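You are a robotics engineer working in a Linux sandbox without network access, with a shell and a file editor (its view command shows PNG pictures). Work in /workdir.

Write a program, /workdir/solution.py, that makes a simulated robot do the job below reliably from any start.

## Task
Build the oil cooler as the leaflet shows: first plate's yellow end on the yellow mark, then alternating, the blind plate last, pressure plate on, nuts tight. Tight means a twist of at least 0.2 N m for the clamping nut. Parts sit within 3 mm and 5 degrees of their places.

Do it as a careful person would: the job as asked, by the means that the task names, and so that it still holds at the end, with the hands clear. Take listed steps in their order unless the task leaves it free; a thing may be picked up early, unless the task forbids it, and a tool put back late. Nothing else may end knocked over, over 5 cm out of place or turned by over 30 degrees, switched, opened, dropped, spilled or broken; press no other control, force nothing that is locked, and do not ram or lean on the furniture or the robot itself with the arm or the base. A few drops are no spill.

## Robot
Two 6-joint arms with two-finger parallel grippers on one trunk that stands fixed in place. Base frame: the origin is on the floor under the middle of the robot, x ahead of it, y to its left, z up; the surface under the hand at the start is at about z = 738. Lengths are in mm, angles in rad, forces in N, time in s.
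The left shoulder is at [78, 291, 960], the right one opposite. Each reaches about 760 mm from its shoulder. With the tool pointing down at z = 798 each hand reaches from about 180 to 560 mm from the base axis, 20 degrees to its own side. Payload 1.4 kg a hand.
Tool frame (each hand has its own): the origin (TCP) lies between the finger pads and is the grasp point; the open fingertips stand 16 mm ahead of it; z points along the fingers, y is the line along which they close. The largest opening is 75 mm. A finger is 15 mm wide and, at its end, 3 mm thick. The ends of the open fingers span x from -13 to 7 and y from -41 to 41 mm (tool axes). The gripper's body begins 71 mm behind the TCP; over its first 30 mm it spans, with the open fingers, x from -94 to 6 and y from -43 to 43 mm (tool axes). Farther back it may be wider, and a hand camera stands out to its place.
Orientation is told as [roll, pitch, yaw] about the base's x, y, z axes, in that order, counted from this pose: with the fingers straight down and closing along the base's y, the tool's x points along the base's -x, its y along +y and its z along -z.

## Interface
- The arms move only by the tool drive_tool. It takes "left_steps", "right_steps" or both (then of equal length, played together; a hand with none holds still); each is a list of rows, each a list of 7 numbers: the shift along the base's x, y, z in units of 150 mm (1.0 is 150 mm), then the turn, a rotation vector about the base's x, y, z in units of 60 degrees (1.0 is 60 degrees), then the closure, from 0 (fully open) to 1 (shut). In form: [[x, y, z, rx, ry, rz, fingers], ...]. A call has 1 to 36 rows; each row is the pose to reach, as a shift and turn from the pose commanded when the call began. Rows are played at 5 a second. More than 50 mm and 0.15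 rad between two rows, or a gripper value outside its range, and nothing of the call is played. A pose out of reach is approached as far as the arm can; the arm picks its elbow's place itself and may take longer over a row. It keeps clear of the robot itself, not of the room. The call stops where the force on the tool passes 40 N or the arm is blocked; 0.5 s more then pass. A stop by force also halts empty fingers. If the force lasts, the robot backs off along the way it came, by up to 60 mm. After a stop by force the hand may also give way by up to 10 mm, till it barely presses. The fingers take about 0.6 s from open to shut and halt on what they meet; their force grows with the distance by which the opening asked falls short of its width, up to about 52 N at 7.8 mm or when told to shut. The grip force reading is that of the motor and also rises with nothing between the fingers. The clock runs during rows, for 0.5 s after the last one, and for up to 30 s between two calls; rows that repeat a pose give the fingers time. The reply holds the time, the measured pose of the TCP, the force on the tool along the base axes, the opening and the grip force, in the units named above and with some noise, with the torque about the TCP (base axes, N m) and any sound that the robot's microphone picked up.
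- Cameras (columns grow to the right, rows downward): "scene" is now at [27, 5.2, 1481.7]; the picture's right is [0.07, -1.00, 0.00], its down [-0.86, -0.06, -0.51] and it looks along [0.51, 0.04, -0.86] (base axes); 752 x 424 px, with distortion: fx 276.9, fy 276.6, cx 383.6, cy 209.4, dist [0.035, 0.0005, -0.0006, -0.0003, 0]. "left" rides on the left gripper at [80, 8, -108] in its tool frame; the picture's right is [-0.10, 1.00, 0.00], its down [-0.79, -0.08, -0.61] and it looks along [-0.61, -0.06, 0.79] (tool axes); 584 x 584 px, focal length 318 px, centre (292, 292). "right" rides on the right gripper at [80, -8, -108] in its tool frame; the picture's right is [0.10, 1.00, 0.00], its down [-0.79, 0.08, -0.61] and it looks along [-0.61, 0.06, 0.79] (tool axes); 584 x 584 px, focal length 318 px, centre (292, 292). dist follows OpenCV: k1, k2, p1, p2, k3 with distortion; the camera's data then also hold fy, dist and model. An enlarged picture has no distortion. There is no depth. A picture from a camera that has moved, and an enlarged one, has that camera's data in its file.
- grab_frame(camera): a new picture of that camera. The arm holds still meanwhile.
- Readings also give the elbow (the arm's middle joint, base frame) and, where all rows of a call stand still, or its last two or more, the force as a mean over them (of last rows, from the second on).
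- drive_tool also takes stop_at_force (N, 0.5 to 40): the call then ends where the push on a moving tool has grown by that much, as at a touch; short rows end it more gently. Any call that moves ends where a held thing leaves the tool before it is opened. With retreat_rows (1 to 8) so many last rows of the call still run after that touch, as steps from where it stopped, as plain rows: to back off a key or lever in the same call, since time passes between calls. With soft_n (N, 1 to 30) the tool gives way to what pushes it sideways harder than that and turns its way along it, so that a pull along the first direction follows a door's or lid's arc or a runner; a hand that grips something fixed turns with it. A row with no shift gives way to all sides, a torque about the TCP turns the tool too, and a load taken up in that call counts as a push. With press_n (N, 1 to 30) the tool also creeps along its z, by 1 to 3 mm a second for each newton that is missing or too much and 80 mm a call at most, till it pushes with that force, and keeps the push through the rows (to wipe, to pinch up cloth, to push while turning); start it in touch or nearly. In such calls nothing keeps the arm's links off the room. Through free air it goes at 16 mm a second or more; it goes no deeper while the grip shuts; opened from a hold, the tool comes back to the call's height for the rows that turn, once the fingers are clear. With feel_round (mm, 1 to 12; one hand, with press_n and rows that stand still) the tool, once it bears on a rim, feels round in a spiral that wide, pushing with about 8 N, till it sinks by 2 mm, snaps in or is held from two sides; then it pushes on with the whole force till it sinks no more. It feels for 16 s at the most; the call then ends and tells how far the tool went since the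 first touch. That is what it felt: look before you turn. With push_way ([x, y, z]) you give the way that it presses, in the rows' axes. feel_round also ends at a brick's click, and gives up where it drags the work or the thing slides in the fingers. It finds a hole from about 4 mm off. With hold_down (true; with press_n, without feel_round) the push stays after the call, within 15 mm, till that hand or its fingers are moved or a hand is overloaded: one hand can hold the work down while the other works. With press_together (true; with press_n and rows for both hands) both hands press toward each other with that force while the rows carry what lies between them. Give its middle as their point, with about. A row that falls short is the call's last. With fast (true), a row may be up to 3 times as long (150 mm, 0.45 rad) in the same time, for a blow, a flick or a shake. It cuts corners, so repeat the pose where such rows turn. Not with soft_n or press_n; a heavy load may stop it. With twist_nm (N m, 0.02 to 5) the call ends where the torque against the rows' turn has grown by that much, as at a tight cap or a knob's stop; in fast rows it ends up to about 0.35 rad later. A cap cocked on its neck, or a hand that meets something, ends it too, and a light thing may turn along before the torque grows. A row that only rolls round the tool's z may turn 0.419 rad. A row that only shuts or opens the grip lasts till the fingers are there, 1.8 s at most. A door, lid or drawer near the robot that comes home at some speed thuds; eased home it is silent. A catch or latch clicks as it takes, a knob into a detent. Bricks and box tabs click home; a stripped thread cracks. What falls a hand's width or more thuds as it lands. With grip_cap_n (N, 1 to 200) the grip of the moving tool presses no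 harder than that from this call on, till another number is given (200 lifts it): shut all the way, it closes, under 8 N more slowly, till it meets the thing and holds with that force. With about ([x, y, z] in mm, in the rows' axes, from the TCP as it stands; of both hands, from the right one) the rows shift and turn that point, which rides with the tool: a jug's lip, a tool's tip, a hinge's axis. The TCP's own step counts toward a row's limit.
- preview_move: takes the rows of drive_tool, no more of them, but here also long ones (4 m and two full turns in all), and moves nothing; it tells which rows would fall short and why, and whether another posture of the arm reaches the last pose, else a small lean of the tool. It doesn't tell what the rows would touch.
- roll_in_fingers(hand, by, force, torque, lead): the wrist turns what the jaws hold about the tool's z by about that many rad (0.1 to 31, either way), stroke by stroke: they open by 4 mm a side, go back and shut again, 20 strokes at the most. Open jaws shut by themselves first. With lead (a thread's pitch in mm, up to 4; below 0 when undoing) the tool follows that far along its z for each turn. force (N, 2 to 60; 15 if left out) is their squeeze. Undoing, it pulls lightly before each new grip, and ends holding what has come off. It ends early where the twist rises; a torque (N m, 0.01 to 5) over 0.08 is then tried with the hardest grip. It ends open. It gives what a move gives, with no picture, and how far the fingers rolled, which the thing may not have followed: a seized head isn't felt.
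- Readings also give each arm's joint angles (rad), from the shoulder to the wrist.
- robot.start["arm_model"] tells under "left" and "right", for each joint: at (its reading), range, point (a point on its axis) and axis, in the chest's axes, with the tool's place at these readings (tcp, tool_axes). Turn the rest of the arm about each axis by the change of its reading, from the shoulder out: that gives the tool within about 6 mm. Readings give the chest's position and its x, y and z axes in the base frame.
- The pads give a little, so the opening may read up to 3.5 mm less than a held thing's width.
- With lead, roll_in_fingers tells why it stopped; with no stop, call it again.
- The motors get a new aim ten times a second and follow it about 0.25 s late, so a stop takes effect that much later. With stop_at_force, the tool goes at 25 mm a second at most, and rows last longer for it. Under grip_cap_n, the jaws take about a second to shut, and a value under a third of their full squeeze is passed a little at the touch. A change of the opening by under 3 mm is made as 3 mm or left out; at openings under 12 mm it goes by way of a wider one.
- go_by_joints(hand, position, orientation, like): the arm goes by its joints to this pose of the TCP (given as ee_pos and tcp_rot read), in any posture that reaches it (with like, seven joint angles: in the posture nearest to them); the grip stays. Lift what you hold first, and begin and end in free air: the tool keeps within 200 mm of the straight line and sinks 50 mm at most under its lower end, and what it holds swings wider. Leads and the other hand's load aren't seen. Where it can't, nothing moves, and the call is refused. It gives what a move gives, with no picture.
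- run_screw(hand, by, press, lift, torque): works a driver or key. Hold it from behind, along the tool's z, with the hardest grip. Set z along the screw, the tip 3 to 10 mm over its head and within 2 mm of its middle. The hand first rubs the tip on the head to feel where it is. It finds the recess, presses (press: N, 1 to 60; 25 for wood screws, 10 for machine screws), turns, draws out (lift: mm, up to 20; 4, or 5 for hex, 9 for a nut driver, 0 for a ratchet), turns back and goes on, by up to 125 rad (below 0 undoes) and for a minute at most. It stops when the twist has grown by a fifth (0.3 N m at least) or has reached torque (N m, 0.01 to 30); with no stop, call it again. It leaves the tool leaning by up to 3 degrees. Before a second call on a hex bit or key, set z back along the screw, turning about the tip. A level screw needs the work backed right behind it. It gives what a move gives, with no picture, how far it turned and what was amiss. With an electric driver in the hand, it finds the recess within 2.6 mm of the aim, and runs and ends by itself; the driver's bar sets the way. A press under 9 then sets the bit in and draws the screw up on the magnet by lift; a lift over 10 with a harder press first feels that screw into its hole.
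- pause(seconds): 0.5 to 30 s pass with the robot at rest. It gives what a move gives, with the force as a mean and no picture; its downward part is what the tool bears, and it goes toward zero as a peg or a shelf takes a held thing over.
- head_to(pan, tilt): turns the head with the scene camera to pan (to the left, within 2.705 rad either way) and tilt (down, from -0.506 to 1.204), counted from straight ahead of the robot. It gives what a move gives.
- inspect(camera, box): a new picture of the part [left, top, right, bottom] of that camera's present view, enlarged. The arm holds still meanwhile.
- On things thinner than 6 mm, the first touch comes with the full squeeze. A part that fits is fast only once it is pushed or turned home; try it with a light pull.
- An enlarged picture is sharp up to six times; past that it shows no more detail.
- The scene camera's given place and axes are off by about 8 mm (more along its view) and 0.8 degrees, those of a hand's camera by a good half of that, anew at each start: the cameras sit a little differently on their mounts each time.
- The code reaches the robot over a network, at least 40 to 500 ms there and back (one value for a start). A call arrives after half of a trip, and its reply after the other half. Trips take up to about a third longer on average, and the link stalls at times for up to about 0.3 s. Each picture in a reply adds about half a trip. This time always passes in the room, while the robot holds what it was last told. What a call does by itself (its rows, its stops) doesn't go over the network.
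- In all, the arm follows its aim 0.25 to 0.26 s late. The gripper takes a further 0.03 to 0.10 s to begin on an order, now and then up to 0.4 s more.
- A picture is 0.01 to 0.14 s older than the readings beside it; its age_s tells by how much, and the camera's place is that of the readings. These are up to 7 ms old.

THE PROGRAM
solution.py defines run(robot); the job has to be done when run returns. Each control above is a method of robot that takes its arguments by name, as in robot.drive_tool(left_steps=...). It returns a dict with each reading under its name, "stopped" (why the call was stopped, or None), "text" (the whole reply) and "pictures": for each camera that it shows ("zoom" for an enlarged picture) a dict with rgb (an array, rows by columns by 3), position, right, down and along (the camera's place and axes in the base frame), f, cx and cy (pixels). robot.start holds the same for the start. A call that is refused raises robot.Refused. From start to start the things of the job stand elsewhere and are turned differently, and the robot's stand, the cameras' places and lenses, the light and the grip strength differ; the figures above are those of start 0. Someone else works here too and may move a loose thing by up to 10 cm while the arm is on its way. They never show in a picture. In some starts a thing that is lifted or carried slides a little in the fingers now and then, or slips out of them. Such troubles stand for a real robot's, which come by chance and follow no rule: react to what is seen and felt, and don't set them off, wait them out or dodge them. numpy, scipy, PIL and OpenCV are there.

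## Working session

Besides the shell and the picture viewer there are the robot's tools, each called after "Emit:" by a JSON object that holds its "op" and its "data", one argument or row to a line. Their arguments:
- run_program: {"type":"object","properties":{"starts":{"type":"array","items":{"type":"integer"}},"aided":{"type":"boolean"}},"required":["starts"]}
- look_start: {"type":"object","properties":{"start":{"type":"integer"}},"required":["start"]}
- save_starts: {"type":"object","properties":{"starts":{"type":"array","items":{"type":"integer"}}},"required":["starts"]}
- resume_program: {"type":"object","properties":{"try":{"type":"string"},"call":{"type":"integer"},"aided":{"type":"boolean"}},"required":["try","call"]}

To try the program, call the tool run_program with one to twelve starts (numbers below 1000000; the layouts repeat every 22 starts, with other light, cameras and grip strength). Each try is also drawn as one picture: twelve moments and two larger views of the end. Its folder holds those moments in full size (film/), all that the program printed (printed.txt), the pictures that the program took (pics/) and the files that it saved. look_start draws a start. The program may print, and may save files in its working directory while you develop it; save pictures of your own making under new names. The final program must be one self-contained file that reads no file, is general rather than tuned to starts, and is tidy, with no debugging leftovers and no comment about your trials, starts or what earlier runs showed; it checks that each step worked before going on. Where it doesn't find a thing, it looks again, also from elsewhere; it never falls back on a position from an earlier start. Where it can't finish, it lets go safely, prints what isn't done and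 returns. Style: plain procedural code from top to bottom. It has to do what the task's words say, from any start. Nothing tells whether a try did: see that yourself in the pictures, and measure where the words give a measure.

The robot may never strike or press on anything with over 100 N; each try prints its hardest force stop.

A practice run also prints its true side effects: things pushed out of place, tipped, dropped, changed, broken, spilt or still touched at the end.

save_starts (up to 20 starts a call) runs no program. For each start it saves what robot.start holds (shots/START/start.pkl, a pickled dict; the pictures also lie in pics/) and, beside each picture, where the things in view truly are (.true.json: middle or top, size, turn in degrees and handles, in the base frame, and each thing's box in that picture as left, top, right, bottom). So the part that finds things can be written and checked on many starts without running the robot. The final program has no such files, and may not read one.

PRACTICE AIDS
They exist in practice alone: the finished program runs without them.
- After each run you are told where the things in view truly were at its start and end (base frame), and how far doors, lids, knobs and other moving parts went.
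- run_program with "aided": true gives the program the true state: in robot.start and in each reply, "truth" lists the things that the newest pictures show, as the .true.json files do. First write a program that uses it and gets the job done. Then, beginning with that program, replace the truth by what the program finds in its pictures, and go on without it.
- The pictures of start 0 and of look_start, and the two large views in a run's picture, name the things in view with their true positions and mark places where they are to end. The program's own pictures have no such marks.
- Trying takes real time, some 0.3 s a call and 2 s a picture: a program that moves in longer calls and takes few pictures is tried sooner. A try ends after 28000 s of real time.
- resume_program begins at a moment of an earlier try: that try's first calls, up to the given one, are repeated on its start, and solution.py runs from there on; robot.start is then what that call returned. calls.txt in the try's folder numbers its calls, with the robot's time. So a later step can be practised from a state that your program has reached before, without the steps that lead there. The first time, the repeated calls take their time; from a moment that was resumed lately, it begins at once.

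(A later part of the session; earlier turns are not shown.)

```bash
cd /workdir && ls src dev && wc -l src/* && cat build.sh && cat src/a_geometry.py src/b_vision.py
```

```text
dev:
a.png
all.png
b.png
c.png
cal
cl.py
clutter.png
e1.py
e10.py
e11.py
e12.py
e13.py
e14.py
e2.py
e3.py
e4.py
e5.py
e6.py
e7.py
e8.py
e9.py
ear.sh
ed.py
exp1.py
exp2.py
exp3.py
exp4.py
exp5.py
geo.pkl
geo.py
h.py
k.py
kin.py
n.sh
rep.py
show.py
slips.py
src_before_nuts
st.py
sum.sh
t1.pkl
t1.py
t10.py
t11.py
t12.py
t13.py
t14.py
t15.py
t16.py
t17.py
t18.py
t19.py
t2.pkl
t2.py
t20.py
t21.py
t22.py
t23.py
t24.py
t25.py
t26.py
t27.py
t28.py
t29.py
t3.py
t30.py
t31.py
t32.py
t33.py
t34.py
t35.py
t36.py
t37.py
t38.py
t39.py
t4.py
t40.py
t41.py
t42.py
t43.py
t44.py
t45.py
t5.pkl
t5.py
t6.py
t7.pkl
t7.py
t8.py
t9.pkl
t9.py
tr.py
u.py
v.py
w.py

src:
a_geometry.py
b_vision.py
c_motion.py
d_looking.py
e_planning.py
f_handling.py
g_nuts.py
h_job.py
z_debug.py
  143 src/a_geometry.py
  321 src/b_vision.py
  173 src/c_motion.py
  222 src/d_looking.py
  192 src/e_planning.py
  195 src/f_handling.py
  143 src/g_nuts.py
   97 src/h_job.py
   47 src/z_debug.py
 1533 total
#!/bin/bash
# build.sh [experiment.py] : development build;  build.sh final : clean build
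cd /workdir/src
if [ "$1" = final ]; then cat [a-y]_*.py | grep -v '#dbg$' > ../solution.py
else cat [a-y]_*.py $1 z_debug.py > ../solution.py; fi
python -m py_compile ../solution.py; rm -rf ../__pycache__
"""Builds the plate oil cooler: eight channel plates, the blind plate, the pressure plate and four nuts.

Lengths are in mm and poses are 4 x 4 matrices. A part's frame lies in the middle of its top face, with x toward its
yellow end and z up. The arms are first calibrated against the cooler's base; after that every part is found with the
head camera, measured again with the hand camera, and checked once it has been put in place.
"""
import contextlib
import functools
import itertools

import cv2
import numpy as np
from numpy.linalg import inv, norm
from scipy.optimize import least_squares
from scipy.spatial.transform import Rotation

SIDE = {"left": 1.0, "right": -1.0}
OTHER = {"left": "right", "right": "left"}
DOWN = np.diag([-1.0, 1.0, -1.0])
DEG = np.pi / 180
TIP = 12.3                  # fingertips ahead of the TCP
BASE_HEIGHT = 52.0          # top of the cooler's base over the table
RAIL_HEIGHT = 14.0
PLATE_ON_RAILS = 16.0       # top of a plate's sheet over the table
PLATE_STEP = 4.0
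COVER_THICKNESS = 8.0
NUT_HEIGHT = 16.0
KNURL_HEIGHT = 12.0         # the nut's wide upper part; a narrower collar is under it
KNURL_RADIUS = 12.8
COLLAR_RADIUS = 9.2
COVER_TOP = 9 * PLATE_STEP + COVER_THICKNESS
PIN_HEIGHT = 64.0
STUD_HEIGHT = 57.2
PINS = [(89.0, 0.0), (-89.0, 0.0)]
STUDS = [(52.0, 37.0), (-52.0, -37.0), (-52.0, 37.0), (52.0, -37.0)]
BODIES = {"plate": [((-95, -29, -2), (95, 29, 2))],       # the boxes that a part fills, by two corners each
          "cover": [((-107, -48, -COVER_THICKNESS), (107, 48, 0)), ((-20, -7, 0), (20, 7, 26))],
          "nut": [((-12, -12, -NUT_HEIGHT), (12, 12, 0))]}

world = {}                  # the robot, the base's pose, the head camera's correction, the parts seen last
arms = {}                   # for each hand: its readings, its commanded pose and its calibration


# ---------------------------------------------------------------- geometry

def rot(vector):
    return cv2.Rodrigues(np.array(vector, float))[0]


def rotvec(R):
    return Rotation.from_matrix(R).as_rotvec()


def rx(angle):
    return rot([angle, 0, 0])


def ry(angle):
    return rot([0, angle, 0])


def rz(angle):
    return rot([0, 0, angle])


def pose(place=(0, 0, 0), R=np.eye(3)):
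    T = np.eye(4)
    T[:3, :3], T[:3, 3] = R, place
    return T


def raised(T, height):
    return pose([0, 0, height]) @ T


def heading(T):
    return np.arctan2(T[1, 0], T[0, 0])


def levelled(T):
    return pose(T[:3, 3], rz(heading(T)))


def apply(T, points):
    return np.asarray(points, float) @ T[:3, :3].T + T[:3, 3]


def nudge(T, change):
    return T @ pose(change[:3], rot(change[3:]))


def gap(A, B):
    """The shift and turn that lead from A to B, in A's axes."""
    D = inv(A) @ B
    return np.r_[D[:3, 3], rotvec(D[:3, :3])]


def tilt_of(T):
    return np.arccos(np.clip(T[2, 2], -1, 1))


def resting_nut(spot, R):
    """The pose of a nut with the axes R that touches the floor, with the middle of its knurl over a spot there."""
    rims = [(KNURL_RADIUS, 0), (KNURL_RADIUS, KNURL_HEIGHT), (COLLAR_RADIUS, NUT_HEIGHT)]
    height = max(radius * np.sin(tilt_of(R)) + depth * R[2, 2] for radius, depth in rims)
    return pose(np.add(spot, [*R[:2, 2] * KNURL_HEIGHT / 2, height]), R)


def unit(vectors):
    return vectors / (norm(vectors, axis=-1, keepdims=True) + 1e-12)


def forward(hand, q):
    """The tool's pose for six joint angles."""
    s, forearm = SIDE[hand], 1.811 - q[1] - q[2]
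    pitch = ry(q[1] + q[2] + q[3] - np.pi)
    R = pitch @ rx(s * (q[4] - np.pi / 2)) @ rz(s * q[5]) @ DOWN
    wrist = [20 + 264 * np.sin(q[1]) + 252.2 * np.cos(forearm), 0, 264 * np.cos(q[1]) + 252.2 * np.sin(forearm)]
    return pose([60, 300 * s, 960], rz(-s * q[0])) @ pose(wrist - 74 * pitch[:, 2] + R @ [44, 0, 166.3], R)


def inverse(hand, T):
    """The joint angles for a pose of the tool, and how many mm the arm could stretch further."""
    s, R = SIDE[hand], T[:3, :3]
    wrist = T[:3, 3] - R @ [44, 0, 166.3] - [60, 300 * s, 960]
    azimuth = np.arctan2(wrist[1], wrist[0])
    M = rz(-azimuth) @ R @ DOWN
    pitch, lean, roll = np.arctan2(M[0, 2], M[2, 2]), -np.arcsin(M[1, 2]), np.arctan2(M[1, 0], M[1, 1])
    out, up = np.hypot(wrist[0], wrist[1]) - 20 + 74 * np.sin(pitch), wrist[2] + 74 * np.cos(pitch)
    span = np.hypot(out, up)
    bend = np.arccos(np.clip((span ** 2 - 264 ** 2 - 252.2 ** 2) / (2 * 264 * 252.2), -1, 1))
    rise = np.arctan2(up, out) + np.arctan2(252.2 * np.sin(bend), 264 + 252.2 * np.cos(bend))
    shoulder, elbow = np.pi / 2 - rise, 1.811 - np.pi / 2 + bend
    q = [-s * azimuth, shoulder, elbow, pitch + np.pi - shoulder - elbow, np.pi / 2 + s * lean, s * roll]
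    return np.array(q), 516.2 - span


def spare_reach(hand, T):
    """How far a pose lies within the arm's stretch and the wrist's limits; below zero it is out of reach."""
    q, stretch = inverse(hand, T)
    q = q - arms[hand]["offsets"]
    return min(stretch - 5, 200 * (1.48 - abs(q[3])), 200 * (2.02 - abs(q[5])))


# ---------------------------------------------------------------- edge models of the parts

BLUE, YELLOW, LINE, DARK, ANY = range(5)    # what lies on the inner side of an edge


def stroke(points, kind, z=0.0, wall=0, step=4.0):
    """Samples along a polyline with its inside on the left: place, direction, kind, whether a wall drops from it."""
    points = np.array([list(p) + [z] * (3 - len(p)) for p in points], float)
    rows = []
    for a, b in zip(points[:-1], points[1:]):
        n = max(1, int(norm(b - a) / step))
        rows += [[*(a + (b - a) * (i + 0.5) / n), *unit(b - a), kind, wall] for i in range(n)]
    return np.array(rows)


def circle(x, y, z, radius, kind, n=12, way=1, wall=0):
    angles = np.arange(n) * 2 * np.pi / n
    return np.array([[x + radius * c, y + radius * s, z, -s * way, c * way, 0, kind, wall]
                     for c, s in zip(np.cos(angles), np.sin(angles))])


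def shape(edges, posts=(), block=None):
    """A model: edge samples, upright cylinders (x, y, radius, from, to) and the corner of a block that hides them."""
    return dict(edges=np.vstack(edges), posts=posts, block=block)


def base_shape(top=None, with_top=True):
    """The cooler's base. A top part, given as (kind, pose), hides what is under it and may lend its own edges."""
    edges = [stroke([(84, 50), (-105, 50), (-110, 45), (-110, -45), (-105, -50), (84, -50)], BLUE, wall=1, step=5),
             stroke([(84, -50), (84, 50)], BLUE),
             stroke([(84, -50), (110, -50), (110, 50), (84, 50)], YELLOW, wall=1)]
    edges += [circle(x, y, PIN_HEIGHT, 1.5, ANY, 6) for x, y in PINS]
    edges += [circle(x, y, STUD_HEIGHT, 2.15, ANY, 6) for x, y in STUDS]
    posts = [(x, y, 4.4, 20, 50) for x, y in PINS] + [(x, y, 4.0, 25, 50) for x, y in STUDS]
    if top is None:
        return shape(edges + [circle(x, y, 0, 7.2, BLUE, 10, -1) for x in (67, -67) for y in (14.5, -14.5)], posts)
    kind, T = top
    if with_top:
        own = SHAPES[kind]["edges"]
        edges.append(np.c_[apply(T, own[:, :3]), own[:, 3:6] @ T[:3, :3].T, own[:, 6:]])
    return shape(edges, posts, (*BODIES[kind][0][1][:2], T[2, 3] - 1.5))


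def plate_shape():
    gasket = [(0, -26), (53.3, -26), (53.3, -8), (60.3, -1), (79.5, 6), (79.5, 20), (74, 26), (0, 26)]
    end = [(78, -29), (91, -29), (95, -25), (95, -5.4), (83.6, -5.4), (83.6, 5.4), (95, 5.4), (95, 25), (91, 29),
           (78, 29)]
    return shape([stroke(gasket, LINE, 0.8), stroke([(-x, y) for x, y in gasket], LINE, 0.8),
                  circle(67, -14.5, 0.8, 9.7, LINE, 16), circle(-67, -14.5, 0.8, 9.7, LINE, 16),
                  stroke([(56, 24), (56, -3)], YELLOW), stroke([(56, -29)] + end + [(56, 29)], YELLOW, wall=1),
                  stroke([(-x, -y) for x, y in end], ANY, wall=1)])


def cover_shape():
    rim = [(-103, -48), (103, -48), (107, -44), (107, 44), (103, 48)]
    edges = [stroke([(s * x, s * y) for x, y in rim], BLUE, wall=1, step=5) for s in (1, -1)]
    edges += [circle(x, y, 0, 4.85, BLUE, way=-1) for x, y in PINS]
    edges += [circle(x, y, 0, 4.4, BLUE, way=-1) for x, y in STUDS]
    return shape(edges)


def nut_shape(pic, T):
    """A nut at T as this picture shows it: the outlines of its knurl and collar, and the face that is in view."""
    eye, edges = apply(inv(T), pic["pose"][:3, 3]), []
    for radius, end in ((KNURL_RADIUS, 0), (COLLAR_RADIUS, -NUT_HEIGHT)):
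        rims = np.vstack([circle(0, 0, z, radius, ANY, int(3 * radius))[:, :3] for z in (end, -KNURL_HEIGHT)])
        hull = cv2.convexHull(np.float32(project(pic, T, rims)), returnPoints=False).ravel()
        edges.append(stroke(rims[np.r_[hull, hull[0]]], ANY, step=2))
    if eye[2] > -KNURL_HEIGHT:
        collar = edges[1][:, :3]
        passing = collar - (eye - collar) * (KNURL_HEIGHT + collar[:, 2:]) / (eye - collar)[:, 2:]
        edges[1] = edges[1][norm(passing[:, :2], axis=1) > KNURL_RADIUS + 2]
    if abs(unit(eye)[2]) > 0.2:
        way, face, mouth = (1, 0, 0) if eye[2] > 0 else (-1, -KNURL_HEIGHT, 1 - NUT_HEIGHT)
        rim = circle(0, 0, face, KNURL_RADIUS, ANY, 38)
        edges += [rim[rim[:, :2] @ unit(eye[:2]) > 2], circle(0, 0, mouth, 4.2, DARK, 24, way)]
    return shape(edges)


def finger_shape(opening):
    """The outline of both fingers as their own camera sees it, in the tool's frame."""
    rim = [(-32, 0, -24), (-26, 0, -14), (-19, 0, -4), (-11, 0, 6), (-4, 0, TIP), (6, 0, TIP), (6, 1.7, TIP),
           (6, 6, -14), (6, 17.5, -44)]
    return shape([stroke([(x, s * (opening / 2 + y), z) for x, y, z in rim][::-s], DARK, step=1.5) for s in (1, -1)])


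SHAPES = {"plate": plate_shape(), "cover": cover_shape(), "bore": shape([circle(0, 0, 0, 4.3, DARK, 48)])}


# ---------------------------------------------------------------- fitting models to pictures

def pixels(pic, points):
    """Where points, given in the camera's frame, lie in the picture."""
    return points[..., :2] / np.maximum(points[..., 2:], 1.0) * pic["f"] + [pic["cx"] - 0.5, pic["cy"] - 0.5]


def project(pic, T, points):
    return pixels(pic, apply(inv(pic["pose"]) @ T, points))


def sample(image, at):
    at = at.astype(np.float32)
    return cv2.remap(image, at[..., 0], at[..., 1], cv2.INTER_LINEAR, borderMode=cv2.BORDER_REPLICATE)


def camera_pose(picture):
    axes = np.stack([picture["right"], picture["down"], picture["along"]], 1)
    return pose(picture["position"], Rotation.from_matrix(axes).as_matrix())


def prepare(picture, T):
    """A picture taken from the pose T, with a mask of the pixels that can be used."""
    free = np.zeros(picture["rgb"].shape[:2], np.uint8)
    free[2:-2, 2:-2] = 1
    return dict(picture, pose=T, free=free, image=cv2.GaussianBlur(picture["rgb"].astype(np.float32), (0, 0), 0.6))


def mask_out(pic, T, corners):
    """The picture without what a convex body at T hides."""
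    hull = cv2.convexHull(np.clip(project(pic, T, corners), -5000, 5000).round().astype(np.int32))
    free = cv2.fillConvexPoly(pic["free"].copy(), hull, 0)
    return dict(pic, free=cv2.polylines(free, [hull], True, 0, 6))


def mask_gripper(pic, tool, opening):
    for s in (1, -1):
        for part in ([(6, 0, TIP), (6, 2, TIP), (-5, 0, TIP), (-12, 0, 6), (6, 6, -14), (-27, 0, -14)],
                     [(6, 6, -14), (6, 0, -14), (-27, 0, -14), (6, 27, -56), (6, 0, -56), (-60, 0, -50)]):
            pic = mask_out(pic, tool, [(x, s * (opening / 2 + y), z) for x, y, z in part])
    return mask_out(pic, tool, list(itertools.product((10, -94), (-68, 68), (-54, -110))))


def visible_edges(model, eye):
    rows = [model["edges"]]
    for x, y, radius, low, high in model["posts"]:
        side = unit(np.array([y - eye[1], eye[0] - x])) * radius
        rows += [stroke([(*c, low), (*c, high)], ANY, step=5) for c in ((x, y) + side, (x, y) - side)]
    edges = np.vstack(rows)
    if model["block"] is None:
        return edges
    ray = unit(eye - edges[:, :3]) + 1e-9
    near, far = np.sort([(s * np.array(model["block"]) - edges[:, :3]) / ray for s in (1, -1)], axis=0)
    return edges[far.min(1) < np.maximum(near.max(1), 0)]


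def match(pic, model, T, reach):
    """For the samples of a model at T (camera frame): place, normal, nearest fitting edge pixel and its weight."""
    eye = inv(T)[:3, 3]
    edges = visible_edges(model, eye)
    at = pixels(pic, apply(T, edges[:, :3]))
    seen = sample(pic["free"], at[None])[0] > 0
    if seen.sum() < max(20, 0.2 * len(edges)):
        return None
    edges, at = edges[seen], at[seen]
    points, way, kind = edges[:, :3], edges[:, 3:6], edges[:, 6]
    outward = np.cross(way, [0, 0, 1.0])
    along = pixels(pic, apply(T, points + way)) - at
    normal = unit(along)[:, ::-1] * [-1, 1]
    width = np.abs(np.sum((pixels(pic, apply(T, points + outward)) - at) * normal, 1))
    across = np.where(kind == LINE, np.maximum(1.7 * width + 0.3, 1.3), 1.0)[:, None, None] * normal[:, None]
    steps = np.arange(-reach - 0.5, reach + 0.6, 0.5)
    line = at[:, None] + steps[:, None] * normal[:, None]
    inner, middle, outer = [sum(sample(pic["image"], line + k * across + j * along[:, None]) for j in (-0.7, 0, 0.7)) / 3
                            for k in (-1, 0, 1)]
    change = inner - outer
    bluer = change[..., 2] - change[..., 0]
    walled = ((edges[:, 7] > 0) & (np.sum(outward * unit(eye - points), 1) > 0.08))[:, None]
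    contrast = np.choose(kind.astype(int)[:, None], [
        np.where(walled, change[..., 2], bluer), np.where(walled, change[..., 0], -bluer),
        np.minimum(inner.max(2), outer.max(2)) - middle.max(2), -change.mean(2), norm(change, axis=2) / 1.7])
    contrast = contrast / (middle.mean((1, 2))[:, None] + 15)
    a, b, c = contrast[:, :-2], contrast[:, 1:-1], contrast[:, 2:]
    merit = np.where((b >= a) & (b > c) & (b > 0.04), b / (np.abs(b) + 0.3), 0) * np.exp(-(steps[1:-1] / reach) ** 2)
    best = np.arange(len(edges)), merit.argmax(1)
    a, b, c, found = a[best], b[best], c[best], merit[best] > 0
    offset = steps[1:-1][best[1]] + np.where(found, 0.25 * (c - a) / np.maximum(2 * b - a - c, 1e-6), 0)
    return points, normal, at + normal * offset[:, None], found * np.clip(b / 0.15, 0, 1)


def fit(pic, model, guess, slack, reaches=(12, 8, 5, 3, 2, 2)):
    """Pulls a model from its guessed pose onto the picture's edges; gives its pose and the share of edges found."""
    first = T = inv(pic["pose"]) @ guess
    prior = np.diag(1 / np.square(slack))
    for reach in reaches:
        matched = match(pic, model, T, reach)
        if matched is None:
            return guess, 0.0
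        points, normal, found, weight = matched
        for _ in range(4):
            P = apply(T, points)
            miss = np.sum((found - pixels(pic, P)) * normal, 1)
            slope = np.c_[normal, -np.sum(normal * P[:, :2], 1) / P[:, 2]] * pic["f"] / P[:, 2:] @ T[:3, :3]
            J = np.c_[slope, np.cross(points, slope)]
            w = weight / (1 + (miss / (0.35 * reach)) ** 2) ** 2 / (0.5 * reach) ** 2
            T = nudge(T, np.linalg.solve(J.T @ (J * w[:, None]) + prior, J.T @ (w * miss) + prior @ gap(T, first)))
    return pic["pose"] @ T, float(np.mean(weight * (np.abs(miss) < 0.5 * reaches[-1])))


def best_fit(pic, model, guesses, slack, reaches=(12, 8, 5, 3, 2, 2)):
    """The best of the fits from several guesses; it stops at the first one that is beyond doubt."""
    best = None, -1.0
    for guess in guesses:
        best = max(best, fit(pic, model, guess, slack, reaches), key=lambda result: result[1])
        if best[1] > 0.85:
            break
    return best


def along_sight(pic, T, height):
    """T moved along the line of sight until it lies that much higher."""
    sight = pic["pose"][:3, 3] - T[:3, 3]
    return pose(sight * height / sight[2]) @ T


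def from_above(pic, T, half, scale):
    """The picture laid onto the plane z = 0 of T, rows along y and columns along x, and which of it is in view."""
    x, y = np.meshgrid(*[np.arange(-int(h / scale), int(h / scale) + 1) * scale for h in half])
    at = project(pic, T, np.dstack([x, y, 0 * x]))
    blur = 0.4 * scale * pic["f"] / norm(T[:3, 3] - pic["pose"][:3, 3])
    return sample(cv2.GaussianBlur(pic["image"], (0, 0), blur), at), sample(pic["free"], at)


def peaks(score, scale, count, apart):
    """The highest separate cells of a map from above, and their shifts from its middle."""
    score, found = score.astype(np.float32), []
    while len(found) < count and score.max() > 0:
        row, col = np.unravel_index(score.argmax(), score.shape)
        found.append(((row, col), [(col - score.shape[1] // 2) * scale, (row - score.shape[0] // 2) * scale, 0]))
        cv2.circle(score, (int(col), int(row)), int(apart / scale), 0, -1)
    return found


def search(pic, model, T, radius, turns, count=1, scale=1.5):
    """The likeliest poses of a flat part in the plane of T, within radius (x, y) of it and at the given turns."""
    size = int(125 / scale)
    top, free = from_above(pic, T, np.add(radius, 125), scale)
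    level = cv2.GaussianBlur(top.mean(2), (0, 0), 5) + 15
    gy, gx = np.gradient(cv2.GaussianBlur(top[..., 2] - top[..., 0], (0, 0), 0.7)) / level
    strength = np.hypot(gx, gy) + 0.1
    line = cv2.morphologyEx(top.max(2), cv2.MORPH_BLACKHAT, np.ones((5, 5))) / level
    line = line / (line + 0.3)
    maps = [cv2.GaussianBlur((m * free).astype(np.float32), (0, 0), 1.3)
            for m in (gx / strength, gy / strength, 2 * (line - cv2.GaussianBlur(line, (0, 0), 4)))]
    edges = model["edges"][model["edges"][:, 6] != ANY]
    sign = (edges[:, 6] == BLUE) * 1.0 - (edges[:, 6] == YELLOW)
    scores = []
    for turn in turns:
        points, way = edges[:, :3] @ rz(turn).T, edges[:, 3:6] @ rz(turn).T
        cells = tuple(np.round(points[:, 1::-1] / scale).astype(int).T + size)
        total = 0
        for image, weight in zip(maps, (-way[:, 1] * sign, way[:, 0] * sign, edges[:, 6] == LINE)):
            if weight.any():
                stamp = np.zeros((2 * size + 1, 2 * size + 1), np.float32)
                np.add.at(stamp, cells, weight)
                total = total + cv2.matchTemplate(image, stamp, cv2.TM_CCORR)
        scores.append(total)
    which = np.argmax(scores, 0)
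    return [T @ pose(shift, rz(turns[which[cell]])) for cell, shift in peaks(np.max(scores, 0), scale, count, 30)]


def search_bores(pic, T, radius, count):
    """Places in the plane of T where an even, brass-coloured ring surrounds a black hole."""
    top, free = from_above(pic, T, np.add(radius, 12), 1.0)
    distance = np.hypot(*np.mgrid[-12:13, -12:13])

    def mean(image, low, high):
        band = ((distance >= low) & (distance <= high)).astype(np.float32)
        return cv2.filter2D(image, -1, band / band.sum())

    ring = mean(top, 6.5, 10.5)
    spread = np.sqrt(np.maximum(mean(top ** 2, 6.5, 10.5) - ring ** 2, 0).sum(2))
    score = 0.7 - (mean(top[..., 0], 0, 2.5) + 1.5 * spread + 3) / (ring[..., 0] + 3)
    score *= (ring[..., 2] < 0.75 * ring[..., 0]) & (mean(free.astype(np.float32), 0, 10.5) > 0.9)
    return [T @ pose(shift) for _, shift in peaks(score, 1.0, count, 20)]


def search_brass(pic, T, radius, count):
    """Places in the plane of T of patches as small as a nut that are more strongly coloured than their surroundings."""
    size = KNURL_RADIUS * pic["f"] / norm(T[:3, 3] - pic["pose"][:3, 3])
    red, _, blue = cv2.split(cv2.GaussianBlur(pic["image"], (0, 0), 0.1 * size))
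    patches = cv2.morphologyEx((red - blue) / (red + blue + 10), cv2.MORPH_TOPHAT, np.ones((int(3 * size),) * 2))
    score, free = from_above(dict(pic, image=cv2.GaussianBlur(patches, (0, 0), 0.55 * size)), T, radius, 1.0)
    summits = score == cv2.dilate(score, np.ones((9, 9)))
    return [T @ pose(shift) for _, shift in peaks((score - 0.03) * summits * free, 1.0, count, 15)]


def find_nut(pic, around, radius):
    """A nut that lies as the pose `around` does, within a radius of it: its pose and the quality of the fit."""
    if "slopes" not in pic:
        gy, gx = np.gradient(np.log(pic["image"] + 15), axis=(0, 1))
        slopes = ((gx + 1j * gy) ** 2).sum(2) / ((gx ** 2 + gy ** 2).sum(2) + 0.01) * pic["free"]
        pic["slopes"] = cv2.GaussianBlur(np.dstack([slopes.real, slopes.imag]), (0, 0), 1.0)
    edges, steps = nut_shape(pic, around)["edges"], np.arange(-radius, radius + 0.1, 0.8)
    shifts = np.array(list(itertools.product(steps, steps, (0,))))
    c, s = unit(project(pic, around, edges[:, :3] + edges[:, 3:6]) - project(pic, around, edges[:, :3])).T
    slopes = sample(pic["slopes"], project(pic, pose(), apply(around, edges[:, :3]) + shifts[:, None]))
    T = pose(shifts[np.argmax(slopes[..., 0] @ (s * s - c * c) - slopes[..., 1] @ (2 * c * s))]) @ around
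    slack = [10, 10, 2] + [0.01] * 3 if abs(around[2, 2]) > 0.99 else [3] * 3 + [0.2] * 3
    for reaches in ((4, 3), (3, 2, 2)):
        T, quality = fit(pic, nut_shape(pic, T), T, slack, reaches)
    return T, quality


def is_blind(pic, T):
    """Whether the plate at T lacks the ports that a channel plate has inside its gasket."""
    port, slack = shape([circle(0, 0, 0, 7.2, ANY, 24)]), (0.7, 0.7, 0.1, 0.001, 0.001, 0.001)
    return all(fit(pic, port, T @ pose([x, 14.5, 0]), slack, (3, 2, 2))[1] < 0.6 for x in (67, -67))


def find_lying(pic, kind, around, radius, turns, count):
    """Plates or covers near the plane of the pose `around`, as (pose, quality)."""
    model, found = SHAPES[kind], []
    for T in search(pic, model, around, radius, turns, count):
        guesses = [along_sight(pic, T, height) for height in (0, 4, -4, -14)]
        flat = best_fit(pic, model, guesses, (20, 20, 6, 0.008, 0.008, 0.1), (8, 5, 3, 2, 2))
        guesses = [flat[0]] + [T @ pose(R=ry(slope)) for slope in (0, 0.15, -0.15)] if flat[1] < 0.85 else []
        leaning = best_fit(pic, model, guesses, (20, 20, 15, 0.2, 0.2, 0.1), (12, 8, 8, 5, 3, 2, 2))
        found.append(leaning if leaning[1] > flat[1] + 0.07 else flat)
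    return found
```

```bash
cd /workdir && cat src/c_motion.py src/d_looking.py
```

```text
# ---------------------------------------------------------------- moving the arms

FRICTION = np.array([0.0055, 0.013, 0.007, 0.0045, 0.005, 0.0045])     # how far each joint trails its command
STIFFNESS = np.array([80.0, 80.0, 80.0, 10.0, 10.0, 10.0])             # N m per rad of each joint
LEVER = np.array([480.0, 520.0, 330.0, 240.0, 170.0, 90.0])            # mm at the work per rad of each joint
PLAY = 0.0024                                                          # of the first joint, behind its motor
WEIGHTS = {"plate": 0.5, "cover": 4.2, "nut": 0.4}


class Trouble(Exception):
    """A step did not go as it should have."""


class Unseen(Trouble):
    """A camera did not find what it was to look at."""


class Missing(Trouble):
    """The part that comes next is not among those seen."""


def play_left(turned):
    """The share of the first joint's lag that remains after a turn: a quick swing takes most of it up."""
    return 0.3 if abs(turned) > 1.5 * DEG else 1.0


def keep_pose(hand, T):
    arm = arms[hand]
    turned = inverse(hand, T)[0][0] - inverse(hand, arm.get("read", T))[0][0]
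    arm.update(read=T, play=np.clip(arm["play"] - turned, -PLAY, PLAY) * play_left(turned))


def keep_readings(reply):
    for hand, arm in arms.items():
        R = Rotation.from_euler("xyz", reply[hand + "_tcp_rot"]).as_matrix() @ DOWN
        keep_pose(hand, pose(reply[hand + "_ee_pos"], R))
        arm.update(opening=reply[hand + "_gripper_width"], torque=np.array(reply[hand + "_torque"]))


def joints(hand):
    arm = arms[hand]
    return inverse(hand, arm["read"])[0] + arm["offsets"] + [arm["play"], 0, 0, 0, 0, 0]


def tool_pose(hand):
    """Where the tool truly is, by the readings and the calibration."""
    return forward(hand, joints(hand))


def between(A, B, step=30.0, turn=0.12):
    """Poses along the straight way from A to B, without A."""
    shift, spin = B[:3, 3] - A[:3, 3], rotvec(B[:3, :3] @ A[:3, :3].T)
    n = max(1, int(np.ceil(max(norm(shift) / step, norm(spin) / turn))))
    return [pose(A[:3, 3] + shift * k / n, rot(spin * k / n) @ A[:3, :3]) for k in range(1, n + 1)]


def command(hand, aims, **options):
    """Plays commanded poses; tells why the robot stopped, or None."""
    arm = arms[hand]
    pace = 2 if options.get("fast") else 1
    aims = [T for A, B in zip([arm["aim"]] + aims, aims) for T in between(A, B, 48, 0.148 * pace)]
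    for first in range(0, len(aims), 36):
        part, now = aims[first:first + 36], arm["aim"]
        rows = [[*(T[:3, 3] - now[:3, 3]) / 150, *rotvec(T[:3, :3] @ now[:3, :3].T) / (60 * DEG), arm["closure"]]
                for T in part]
        reply = world["robot"].drive_tool(**{hand + "_steps": np.round(rows, 6).tolist()}, **options)
        keep_readings(reply)
        arm["aim"] = part[-1]
        if reply["stopped"] or "out of reach" in reply["text"]:
            note("STOPPED", hand, reply["text"])  #dbg
            arm["aim"] = arm["read"]
            return reply["stopped"] or "the pose was not reached"
    return None


def sag(hand, q):
    """How far the joints give way to each newton that hangs from the fingertips."""
    heights = [apply(forward(hand, q + step), [0, 0, TIP])[2] for step in np.eye(7, 6) / 1000]
    return (heights[6] - np.array(heights[:6])) / STIFFNESS


def follow(hand, path, **options):
    """Takes the tool along true poses, leading each joint by its friction and its load."""
    arm = arms[hand]
    start = passed = joints(hand)
    way, aims = np.zeros(6), []
    for T in path:
        q = inverse(hand, T)[0]
        moves = np.abs(q - passed) * LEVER > 0.4
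        way = np.where(moves, np.sign(q - passed) * [play_left(2 * (q - passed)[0]), 1, 1, 1, 1, 1], way)
        passed = np.where(moves, q, passed)
        aims.append(forward(hand, q - arm["offsets"] + arm["bias"] + FRICTION * way - arm["load"] * sag(hand, q)))
    stopped = command(hand, aims, **options)
    trace("follow", hand=hand, start=start, q=q, end=joints(hand), bias=arm["bias"].copy(), way=way, n=len(path), load=arm["load"])  #dbg
    if stopped:
        raise Trouble(f"the {hand} arm was stopped: {stopped}")
    return (q - joints(hand)) * np.abs(way)


def move(hand, T, step=30.0):
    """Goes straight to T through free air."""
    short = follow(hand, between(tool_pose(hand), T, step))
    arms[hand]["bias"] += 0.15 * np.clip(short, -0.012, 0.012)


def miss(hand, T):
    """How far the tool is off T: sideways, in height, and by its turn at 50 mm from the TCP."""
    now = tool_pose(hand)
    return np.array([norm((now - T)[:2, 3]), abs((now - T)[2, 3]), 50 * norm(gap(now, T)[3:])])


def settle(hand, T, within=(1.0, 1.5, 0.7), tries=8):
    """Goes to T through free air and corrects until the tool rests there."""
    for _ in range(tries):
        if np.all(miss(hand, T) < within):
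            return
        move(hand, T, 15.0)


def set_fingers(hand, opening):
    arm = arms[hand]
    arm["closure"] = 1 - opening / 75
    command(hand, [arm["aim"]] * 2)


def facing(yaw, tilt=0.0):
    """The tool's axes: turned by yaw from straight down, and tilted about the closing line, camera down for tilt < 0."""
    return rz(yaw) @ DOWN @ ry(tilt)


def within_reach(hand, T, pivot=None):
    """T, brought within the arm's reach: leaned about the pivot if there is one, else drawn toward the shoulder."""
    inward = unit(np.array([60 - T[0, 3], 300 * SIDE[hand] - T[1, 3], 0]))
    for step in range(150):
        q, stretch = inverse(hand, T)
        if q[3] - arms[hand]["offsets"][3] > 1.48 or (stretch < 5 and pivot is not None and step < 30):
            about = pose(T[:3, 3] if pivot is None else pivot)
            T = about @ pose(R=rot(0.5 * DEG * np.cross([0, 0, 1], inward))) @ inv(about) @ T
        elif stretch < 5:
            T = pose(max(1, 5 - stretch) * inward) @ T
        else:
            break
    return T


def travel(hand, goal, height):
    """Rises to the height, crosses over there by the way that the wrist can turn, and sinks to the goal."""
    now = tool_pose(hand)
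    A, B = [within_reach(hand, raised(T, max(0, height - T[2, 3]))) for T in (now, goal)]
    yaw_a, yaw_b = [SIDE[hand] * (q[5] - q[0]) for q in (inverse(hand, A)[0], inverse(hand, B)[0])]
    lean_a, lean_b = rz(-yaw_a) @ A[:3, :3], rz(-yaw_b) @ B[:3, :3]
    shift, spin = B[:3, 3] - A[:3, 3], rotvec(lean_b @ lean_a.T)
    n = 1 + int(max(norm(shift) / 40, np.hypot(yaw_b - yaw_a, norm(spin)) / 0.135))
    across = [pose(A[:3, 3] + k * shift, rz(yaw_a + k * (yaw_b - yaw_a)) @ rot(k * spin) @ lean_a)
              for k in np.arange(1, n + 1) / n]
    path = between(now, A) + [A] + across + between(B, goal)
    short = follow(hand, [within_reach(hand, T) for T in path])
    arms[hand]["bias"] += 0.15 * np.clip(short, -0.012, 0.012)


def parking_pose(hand):
    return pose([190, 530 * SIDE[hand], 1005], DOWN)


def is_parked(hand):
    return norm((tool_pose(hand) - parking_pose(hand))[:3, 3]) < 50


def park(hand):
    if not is_parked(hand):
        travel(hand, parking_pose(hand), 980)


# ---------------------------------------------------------------- looking and calibrating

def zoom_box(pic, place, width):
    """The part of a picture that shows so many mm around a place."""
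    rows, cols = pic["rgb"].shape[:2]
    depth = apply(inv(pic["pose"]), place)[2]
    half = min(pic["f"] * width / depth, cols) / 2 * np.array([1, rows / cols])
    middle = np.clip(project(pic, pose(), place), half, [cols, rows] - half)
    return [int(round(edge)) for edge in (*(middle - half), *(middle + half))]


def fetch_picture(camera, box=None):
    robot = world["robot"]
    reply = robot.grab_frame(camera=camera) if box is None else robot.inspect(camera=camera, box=box)
    return next(iter(reply["pictures"].values()))


def scene_picture(place, width):
    picture = fetch_picture("scene", zoom_box(world["scene"], place, width))
    return prepare(picture, world["scene"]["pose"])


def hand_picture(hand, box=None):
    arm = arms[hand]
    picture = fetch_picture(hand, box)
    keep_pose(hand, camera_pose(picture) @ inv(arm["given mount"]))
    tool = tool_pose(hand)
    return mask_gripper(prepare(picture, tool @ arm["mount"]), tool, arm["opening"])


def viewpoint(hand, place, R, distance, above=0.25):
    """The tool's pose with axes R from which its camera sees a place, so many rad above the picture's middle."""
    mount = arms[hand]["mount"]
    seen = apply(mount, distance * np.array([0, -np.sin(above), np.cos(above)]))
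    return within_reach(hand, pose(place - R @ seen, R), place)


def find_base():
    """Finds the cooler's base with the head camera and levels that camera by it."""
    model = base_shape()
    for pan, tilt in ((0.0, 1.0), (0.25, 0.9), (-0.25, 0.9)):
        keep_readings(world["robot"].head_to(pan=pan, tilt=tilt))
        world["robot"].pause(seconds=0.5)
        picture = fetch_picture("scene")
        world["scene"] = prepare(picture, camera_pose(picture))
        middle = pose([500, 0, 738 + BASE_HEIGHT])
        pic = scene_picture(middle[:3, 3], 1100)
        guesses = search(pic, model, middle, (180, 400), np.arange(0, 360, 4) * DEG, 3, 2.5)
        rough, _ = best_fit(pic, model, guesses, (20, 20, 20, 0.02, 0.02, 0.1))
        pic = scene_picture(rough[:3, 3], 400)
        guesses = [along_sight(pic, levelled(rough), height) for height in (0, -15, 15)]
        base, quality = best_fit(pic, model, guesses, (20, 20, 20, 0.03, 0.03, 0.1))
        if quality > 0.72:
            world["base"], world["base in scene"] = levelled(base), inv(pic["pose"]) @ base
            return
    raise Trouble("the cooler's base was not found")


def measure_mount(hand):
    """Finds how the camera sits on the hand from the outline of the open fingers."""
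    arm = arms[hand]
    pic = prepare(fetch_picture(hand), arm["given mount"])
    guesses = [pose([0, y, z]) for z in (4, -6, 14) for y in (0, -6, 6)]
    tool, quality = best_fit(pic, finger_shape(arm["opening"]), guesses, (6, 6, 8, 0.008, 0.008, 0.008),
                             (20, 12, 8, 5, 3, 2, 2))
    note("fingers", hand, gap(pose(), tool), quality)  #dbg
    if quality > 0.6:
        arm["mount"] = inv(tool) @ arm["given mount"]
        arm["fingers"].append(inv(arm["mount"])[:3, 3])


def solve_calibration(views, first_base):
    """Fits the base's pose, the joints' offsets and the cameras' mounts to all views of the base."""
    def adopt(x):
        world["base"] = nudge(first_base, [*x[:3], 0, 0, x[3]])
        for arm, part in zip(arms.values(), x[4:].reshape(2, 12)):
            arm["offsets"], arm["mount"] = part[:6], nudge(arm["given mount"], part[6:])

    def misfit(x):
        adopt(x * spread)
        seen = [gap(world["base"], forward(hand, q + arms[hand]["offsets"]) @ arms[hand]["mount"] @ base)
                / [0.8, 0.8, 0.5, 0.003, 0.003, 0.003] for hand, q, base in views]
        fingers = [apply(arm["mount"], tcp) / [1.2, 0.6, 1.5] for arm in arms.values() for tcp in arm["fingers"]]
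        return np.concatenate([x] + seen + fingers)

    spread = np.array([15, 15, 15, 0.015] + ([0.02] * 3 + [0.05, 0.05, 0.03] + [5] * 3 + [0.01] * 3) * 2)
    result = least_squares(misfit, np.zeros(28))
    adopt(result.x * spread)
    note("calibration", np.abs(result.fun[28:]).max(), world["base"][:3, 3], [(a["offsets"] / DEG, gap(a["given mount"], a["mount"])[:3], [apply(a["mount"], t) for t in a["fingers"]]) for a in arms.values()])  #dbg
    world["table"] = world["base"][2, 3] - BASE_HEIGHT
    world["scene"]["pose"] = world["base"] @ inv(world["base in scene"])


def calibrate():
    """Each hand looks at the base from several sides."""
    first_base, model, views = world["base"], base_shape(), []
    for hand, s in SIDE.items():
        for yaw, tilt, distance in ((-20, 10, 330), (-30, -15, 340), (-90, -10, 310), (-100, 20, 270), (50, 25, 270)):
            base = world["base"]
            travel(hand, viewpoint(hand, base[:3, 3], facing(s * yaw * DEG, tilt * DEG), distance), base[2, 3] + 130)
            if len(arms[hand]["fingers"]) < 2:
                measure_mount(hand)
            pic = hand_picture(hand)
            guesses = itertools.chain([base], (T for height in (0, -20, 20, -40, 40) for T in search(
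                pic, model, raised(base, height), (80, 80), np.arange(-12, 13, 2) * DEG, 1, 2.5)))
            seen, quality = best_fit(pic, model, guesses, (30, 30, 30, 0.1, 0.1, 0.1), (16, 12, 8, 8, 5, 3, 2, 2))
            note("view", hand, quality, gap(base, seen))  #dbg
            if quality > 0.75:
                views.append((hand, joints(hand) - arms[hand]["offsets"], inv(pic["pose"]) @ seen))
                solve_calibration(views, first_base)
        if sum(view[0] == hand for view in views) < 3:
            raise Trouble(f"the {hand} hand's camera did not find the base")
        park(hand)


def views_by_hand():
    """Each hand looks behind the cooler and over its own side of the table."""
    base, views = world["base"], []
    for hand, s in SIDE.items():
        for x, y, yaw, tilt, distance in ((100, 0, -80, 15, 320), (0, 330, 0, 10, 400)):
            middle = pose([base[0, 3] + x, base[1, 3] + s * y, world["table"]])
            goal = viewpoint(hand, middle[:3, 3], facing(s * yaw * DEG, tilt * DEG), distance)
            travel(hand, within_reach(hand, raised(goal, max(0, base[2, 3] + 110 - goal[2, 3]))), base[2, 3] + 130)
            views.append((middle, hand_picture(hand)))
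        park(hand)
    return views


def survey(by_hand=False):
    """Finds the loose parts with the head camera, and with the hands' too if asked; gives the pictures."""
    for hand in SIDE:
        park(hand)
    base = world["base"]
    middles = [pose([500, base[1, 3] + side, world["table"]]) for side in (0, 340, -340)]
    views = [(middle, scene_picture(middle[:3, 3], 780)) for middle in middles]
    views += views_by_hand() if by_hand else []
    world["parts"] = {"plate": [], "cover": [], "nut": []}
    for kind, height, turns, count in (("plate", PLATE_ON_RAILS, np.arange(0, 360, 5) * DEG, 10),
                                       ("cover", COVER_THICKNESS, np.arange(0, 180, 4) * DEG, 3)):
        seen = [(quality, T, pic) for middle, pic in views
                for T, quality in find_lying(pic, kind, raised(middle, height), (280, 340), turns, count)
                if quality > 0.7]
        for _, T, pic in sorted(seen, key=lambda sight: -sight[0]):
            known = any(norm(T[:3, 3] - part["pose"][:3, 3]) < 15 for part in world["parts"][kind])
            on_cooler = any(np.all(np.abs(gap(base, along_sight(pic, T, base[2, 3] + up - T[2, 3]))[:2]) < (110, 45))
                            for up in range(0, 80, 10))
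            if not known and not (on_cooler and T[2, 3] > base[2, 3] - 10):
                world["parts"][kind].append(dict(pose=T, blind=kind == "plate" and is_blind(pic, T)))
    survey_nuts(views)
    note("SURVEY", [(kind, [(p["pose"], p["blind"]) for p in parts]) for kind, parts in world["parts"].items()], world["studs taken"])  #dbg
    return [pic for _, pic in views]


def nut_sightings(views):
    """Spots on the table or on the fitted cover where there may be a nut, the likeliest first."""
    floors = [(middle, pic, (230, 220)) for middle, pic in views]
    if world["top"] and world["top"][0] == "cover":
        floors.insert(0, (raised(world["base"], COVER_TOP), views[0][1], (110, 55)))
    for finder, height in ((search_bores, NUT_HEIGHT), (search_brass, 10)):
        for floor, pic, radius in floors:
            yield from ((raised(T, -height)[:3, 3], pic) for T in finder(pic, raised(floor, height), radius, 6))


def survey_nuts(views):
    """Looks closely at each sighting until all nuts are found, and notes which of them are on studs."""
    attitudes = [rz(yaw * DEG) @ ry(tilt * DEG) for tilt in (0, 180, 90, 20, 160, 45, 135, 68, 112)
                 for yaw in range(0, 360, 20 if tilt % 180 else 360)]
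    nuts, world["studs taken"] = [], []
    for spot, pic in nut_sightings(views):
        if any(norm(T[:2, 3] - spot[:2]) < 18 for T, _ in nuts):
            continue
        if norm(pic["pose"][:3, 3] - spot) > 600:
            pic = scene_picture(spot, 380)
        best = None, 0.0
        for R in attitudes:
            if best[1] < 0.88:
                best = max(best, find_nut(pic, resting_nut(spot, R), 12), key=lambda nut: nut[1])
        note("sighting", spot, *best)  #dbg
        if best[1] > 0.72 and all(norm((best[0] - T)[:3, 3]) > 8 for T, _ in nuts):
            nuts.append(best)
        if sum(quality > 0.85 for _, quality in nuts) == len(STUDS):
            break
    for T, _ in sorted(nuts, key=lambda nut: -nut[1])[:len(STUDS)]:
        under = [stud for stud in STUDS if norm(gap(world["base"], T)[:2] - stud) < 11 and tilt_of(T) < 25 * DEG]
        world["studs taken"] += under
        if not under:
            world["parts"]["nut"].append(dict(pose=T, blind=False))


def map_clutter(pics):
    """Notes how much room to leave over the plates' rails and over other bright things, such as racks and leaflets."""
    def disc(cells):
        return cv2.getStructuringElement(cv2.MORPH_ELLIPSE, (cells, cells))

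    middle, green = pose([500, world["base"][1, 3], world["table"] + 30]), 0
    for pic in pics:
        for to_block, half in obstacles():
            pic = mask_out(pic, inv(to_block), list(itertools.product(*zip(-half - 6, half + 6))))
        top, free = from_above(pic, middle, (320, 760), 2.0)
        green = np.maximum(green, top[..., 1] * free)
    bright = cv2.morphologyEx(np.uint8(green > 1.4 * np.median(green[green > 0])), cv2.MORPH_CLOSE, disc(15))
    cv2.drawContours(bright, cv2.findContours(bright, cv2.RETR_EXTERNAL, cv2.CHAIN_APPROX_NONE)[0], -1, 1, -1)
    bright = cv2.morphologyEx(bright, cv2.MORPH_OPEN, disc(19))
    heights = 40.0 * cv2.dilate(bright, disc(7)) + 135.0 * cv2.erode(bright, disc(11))
    for part, x in itertools.product(world["parts"]["plate"], (55, -55)):
        ends = (apply(inv(middle) @ part["pose"], [(x, -44, 0), (x, 44, 0)])[:, :2] + (320, 760)) / 2
        heights = np.maximum(heights, cv2.polylines(0 * heights, [np.int32(ends.round())], False, RAIL_HEIGHT, 8))
    world["clutter"] = middle[:2, 3] - (322, 762), np.float32(np.pad(heights, 1))
    cv2.imwrite("clutter.png", np.uint8(np.dstack([green, green, np.maximum(green, 255 * (heights > 0))])))  #dbg


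def begin(robot):
    world.update(robot=robot, top=None)
    for hand in SIDE:
        arms[hand] = dict(offsets=np.zeros(6), bias=np.zeros(6), play=0.0, load=0.0, closure=0.0, fingers=[], grip=None,
                          failed=[])
    keep_readings(robot.start)
    for hand, arm in arms.items():
        arm["aim"], arm["view"] = arm["read"], robot.start["pictures"][hand]
        arm["given mount"] = arm["mount"] = inv(arm["read"]) @ camera_pose(arm["view"])
```

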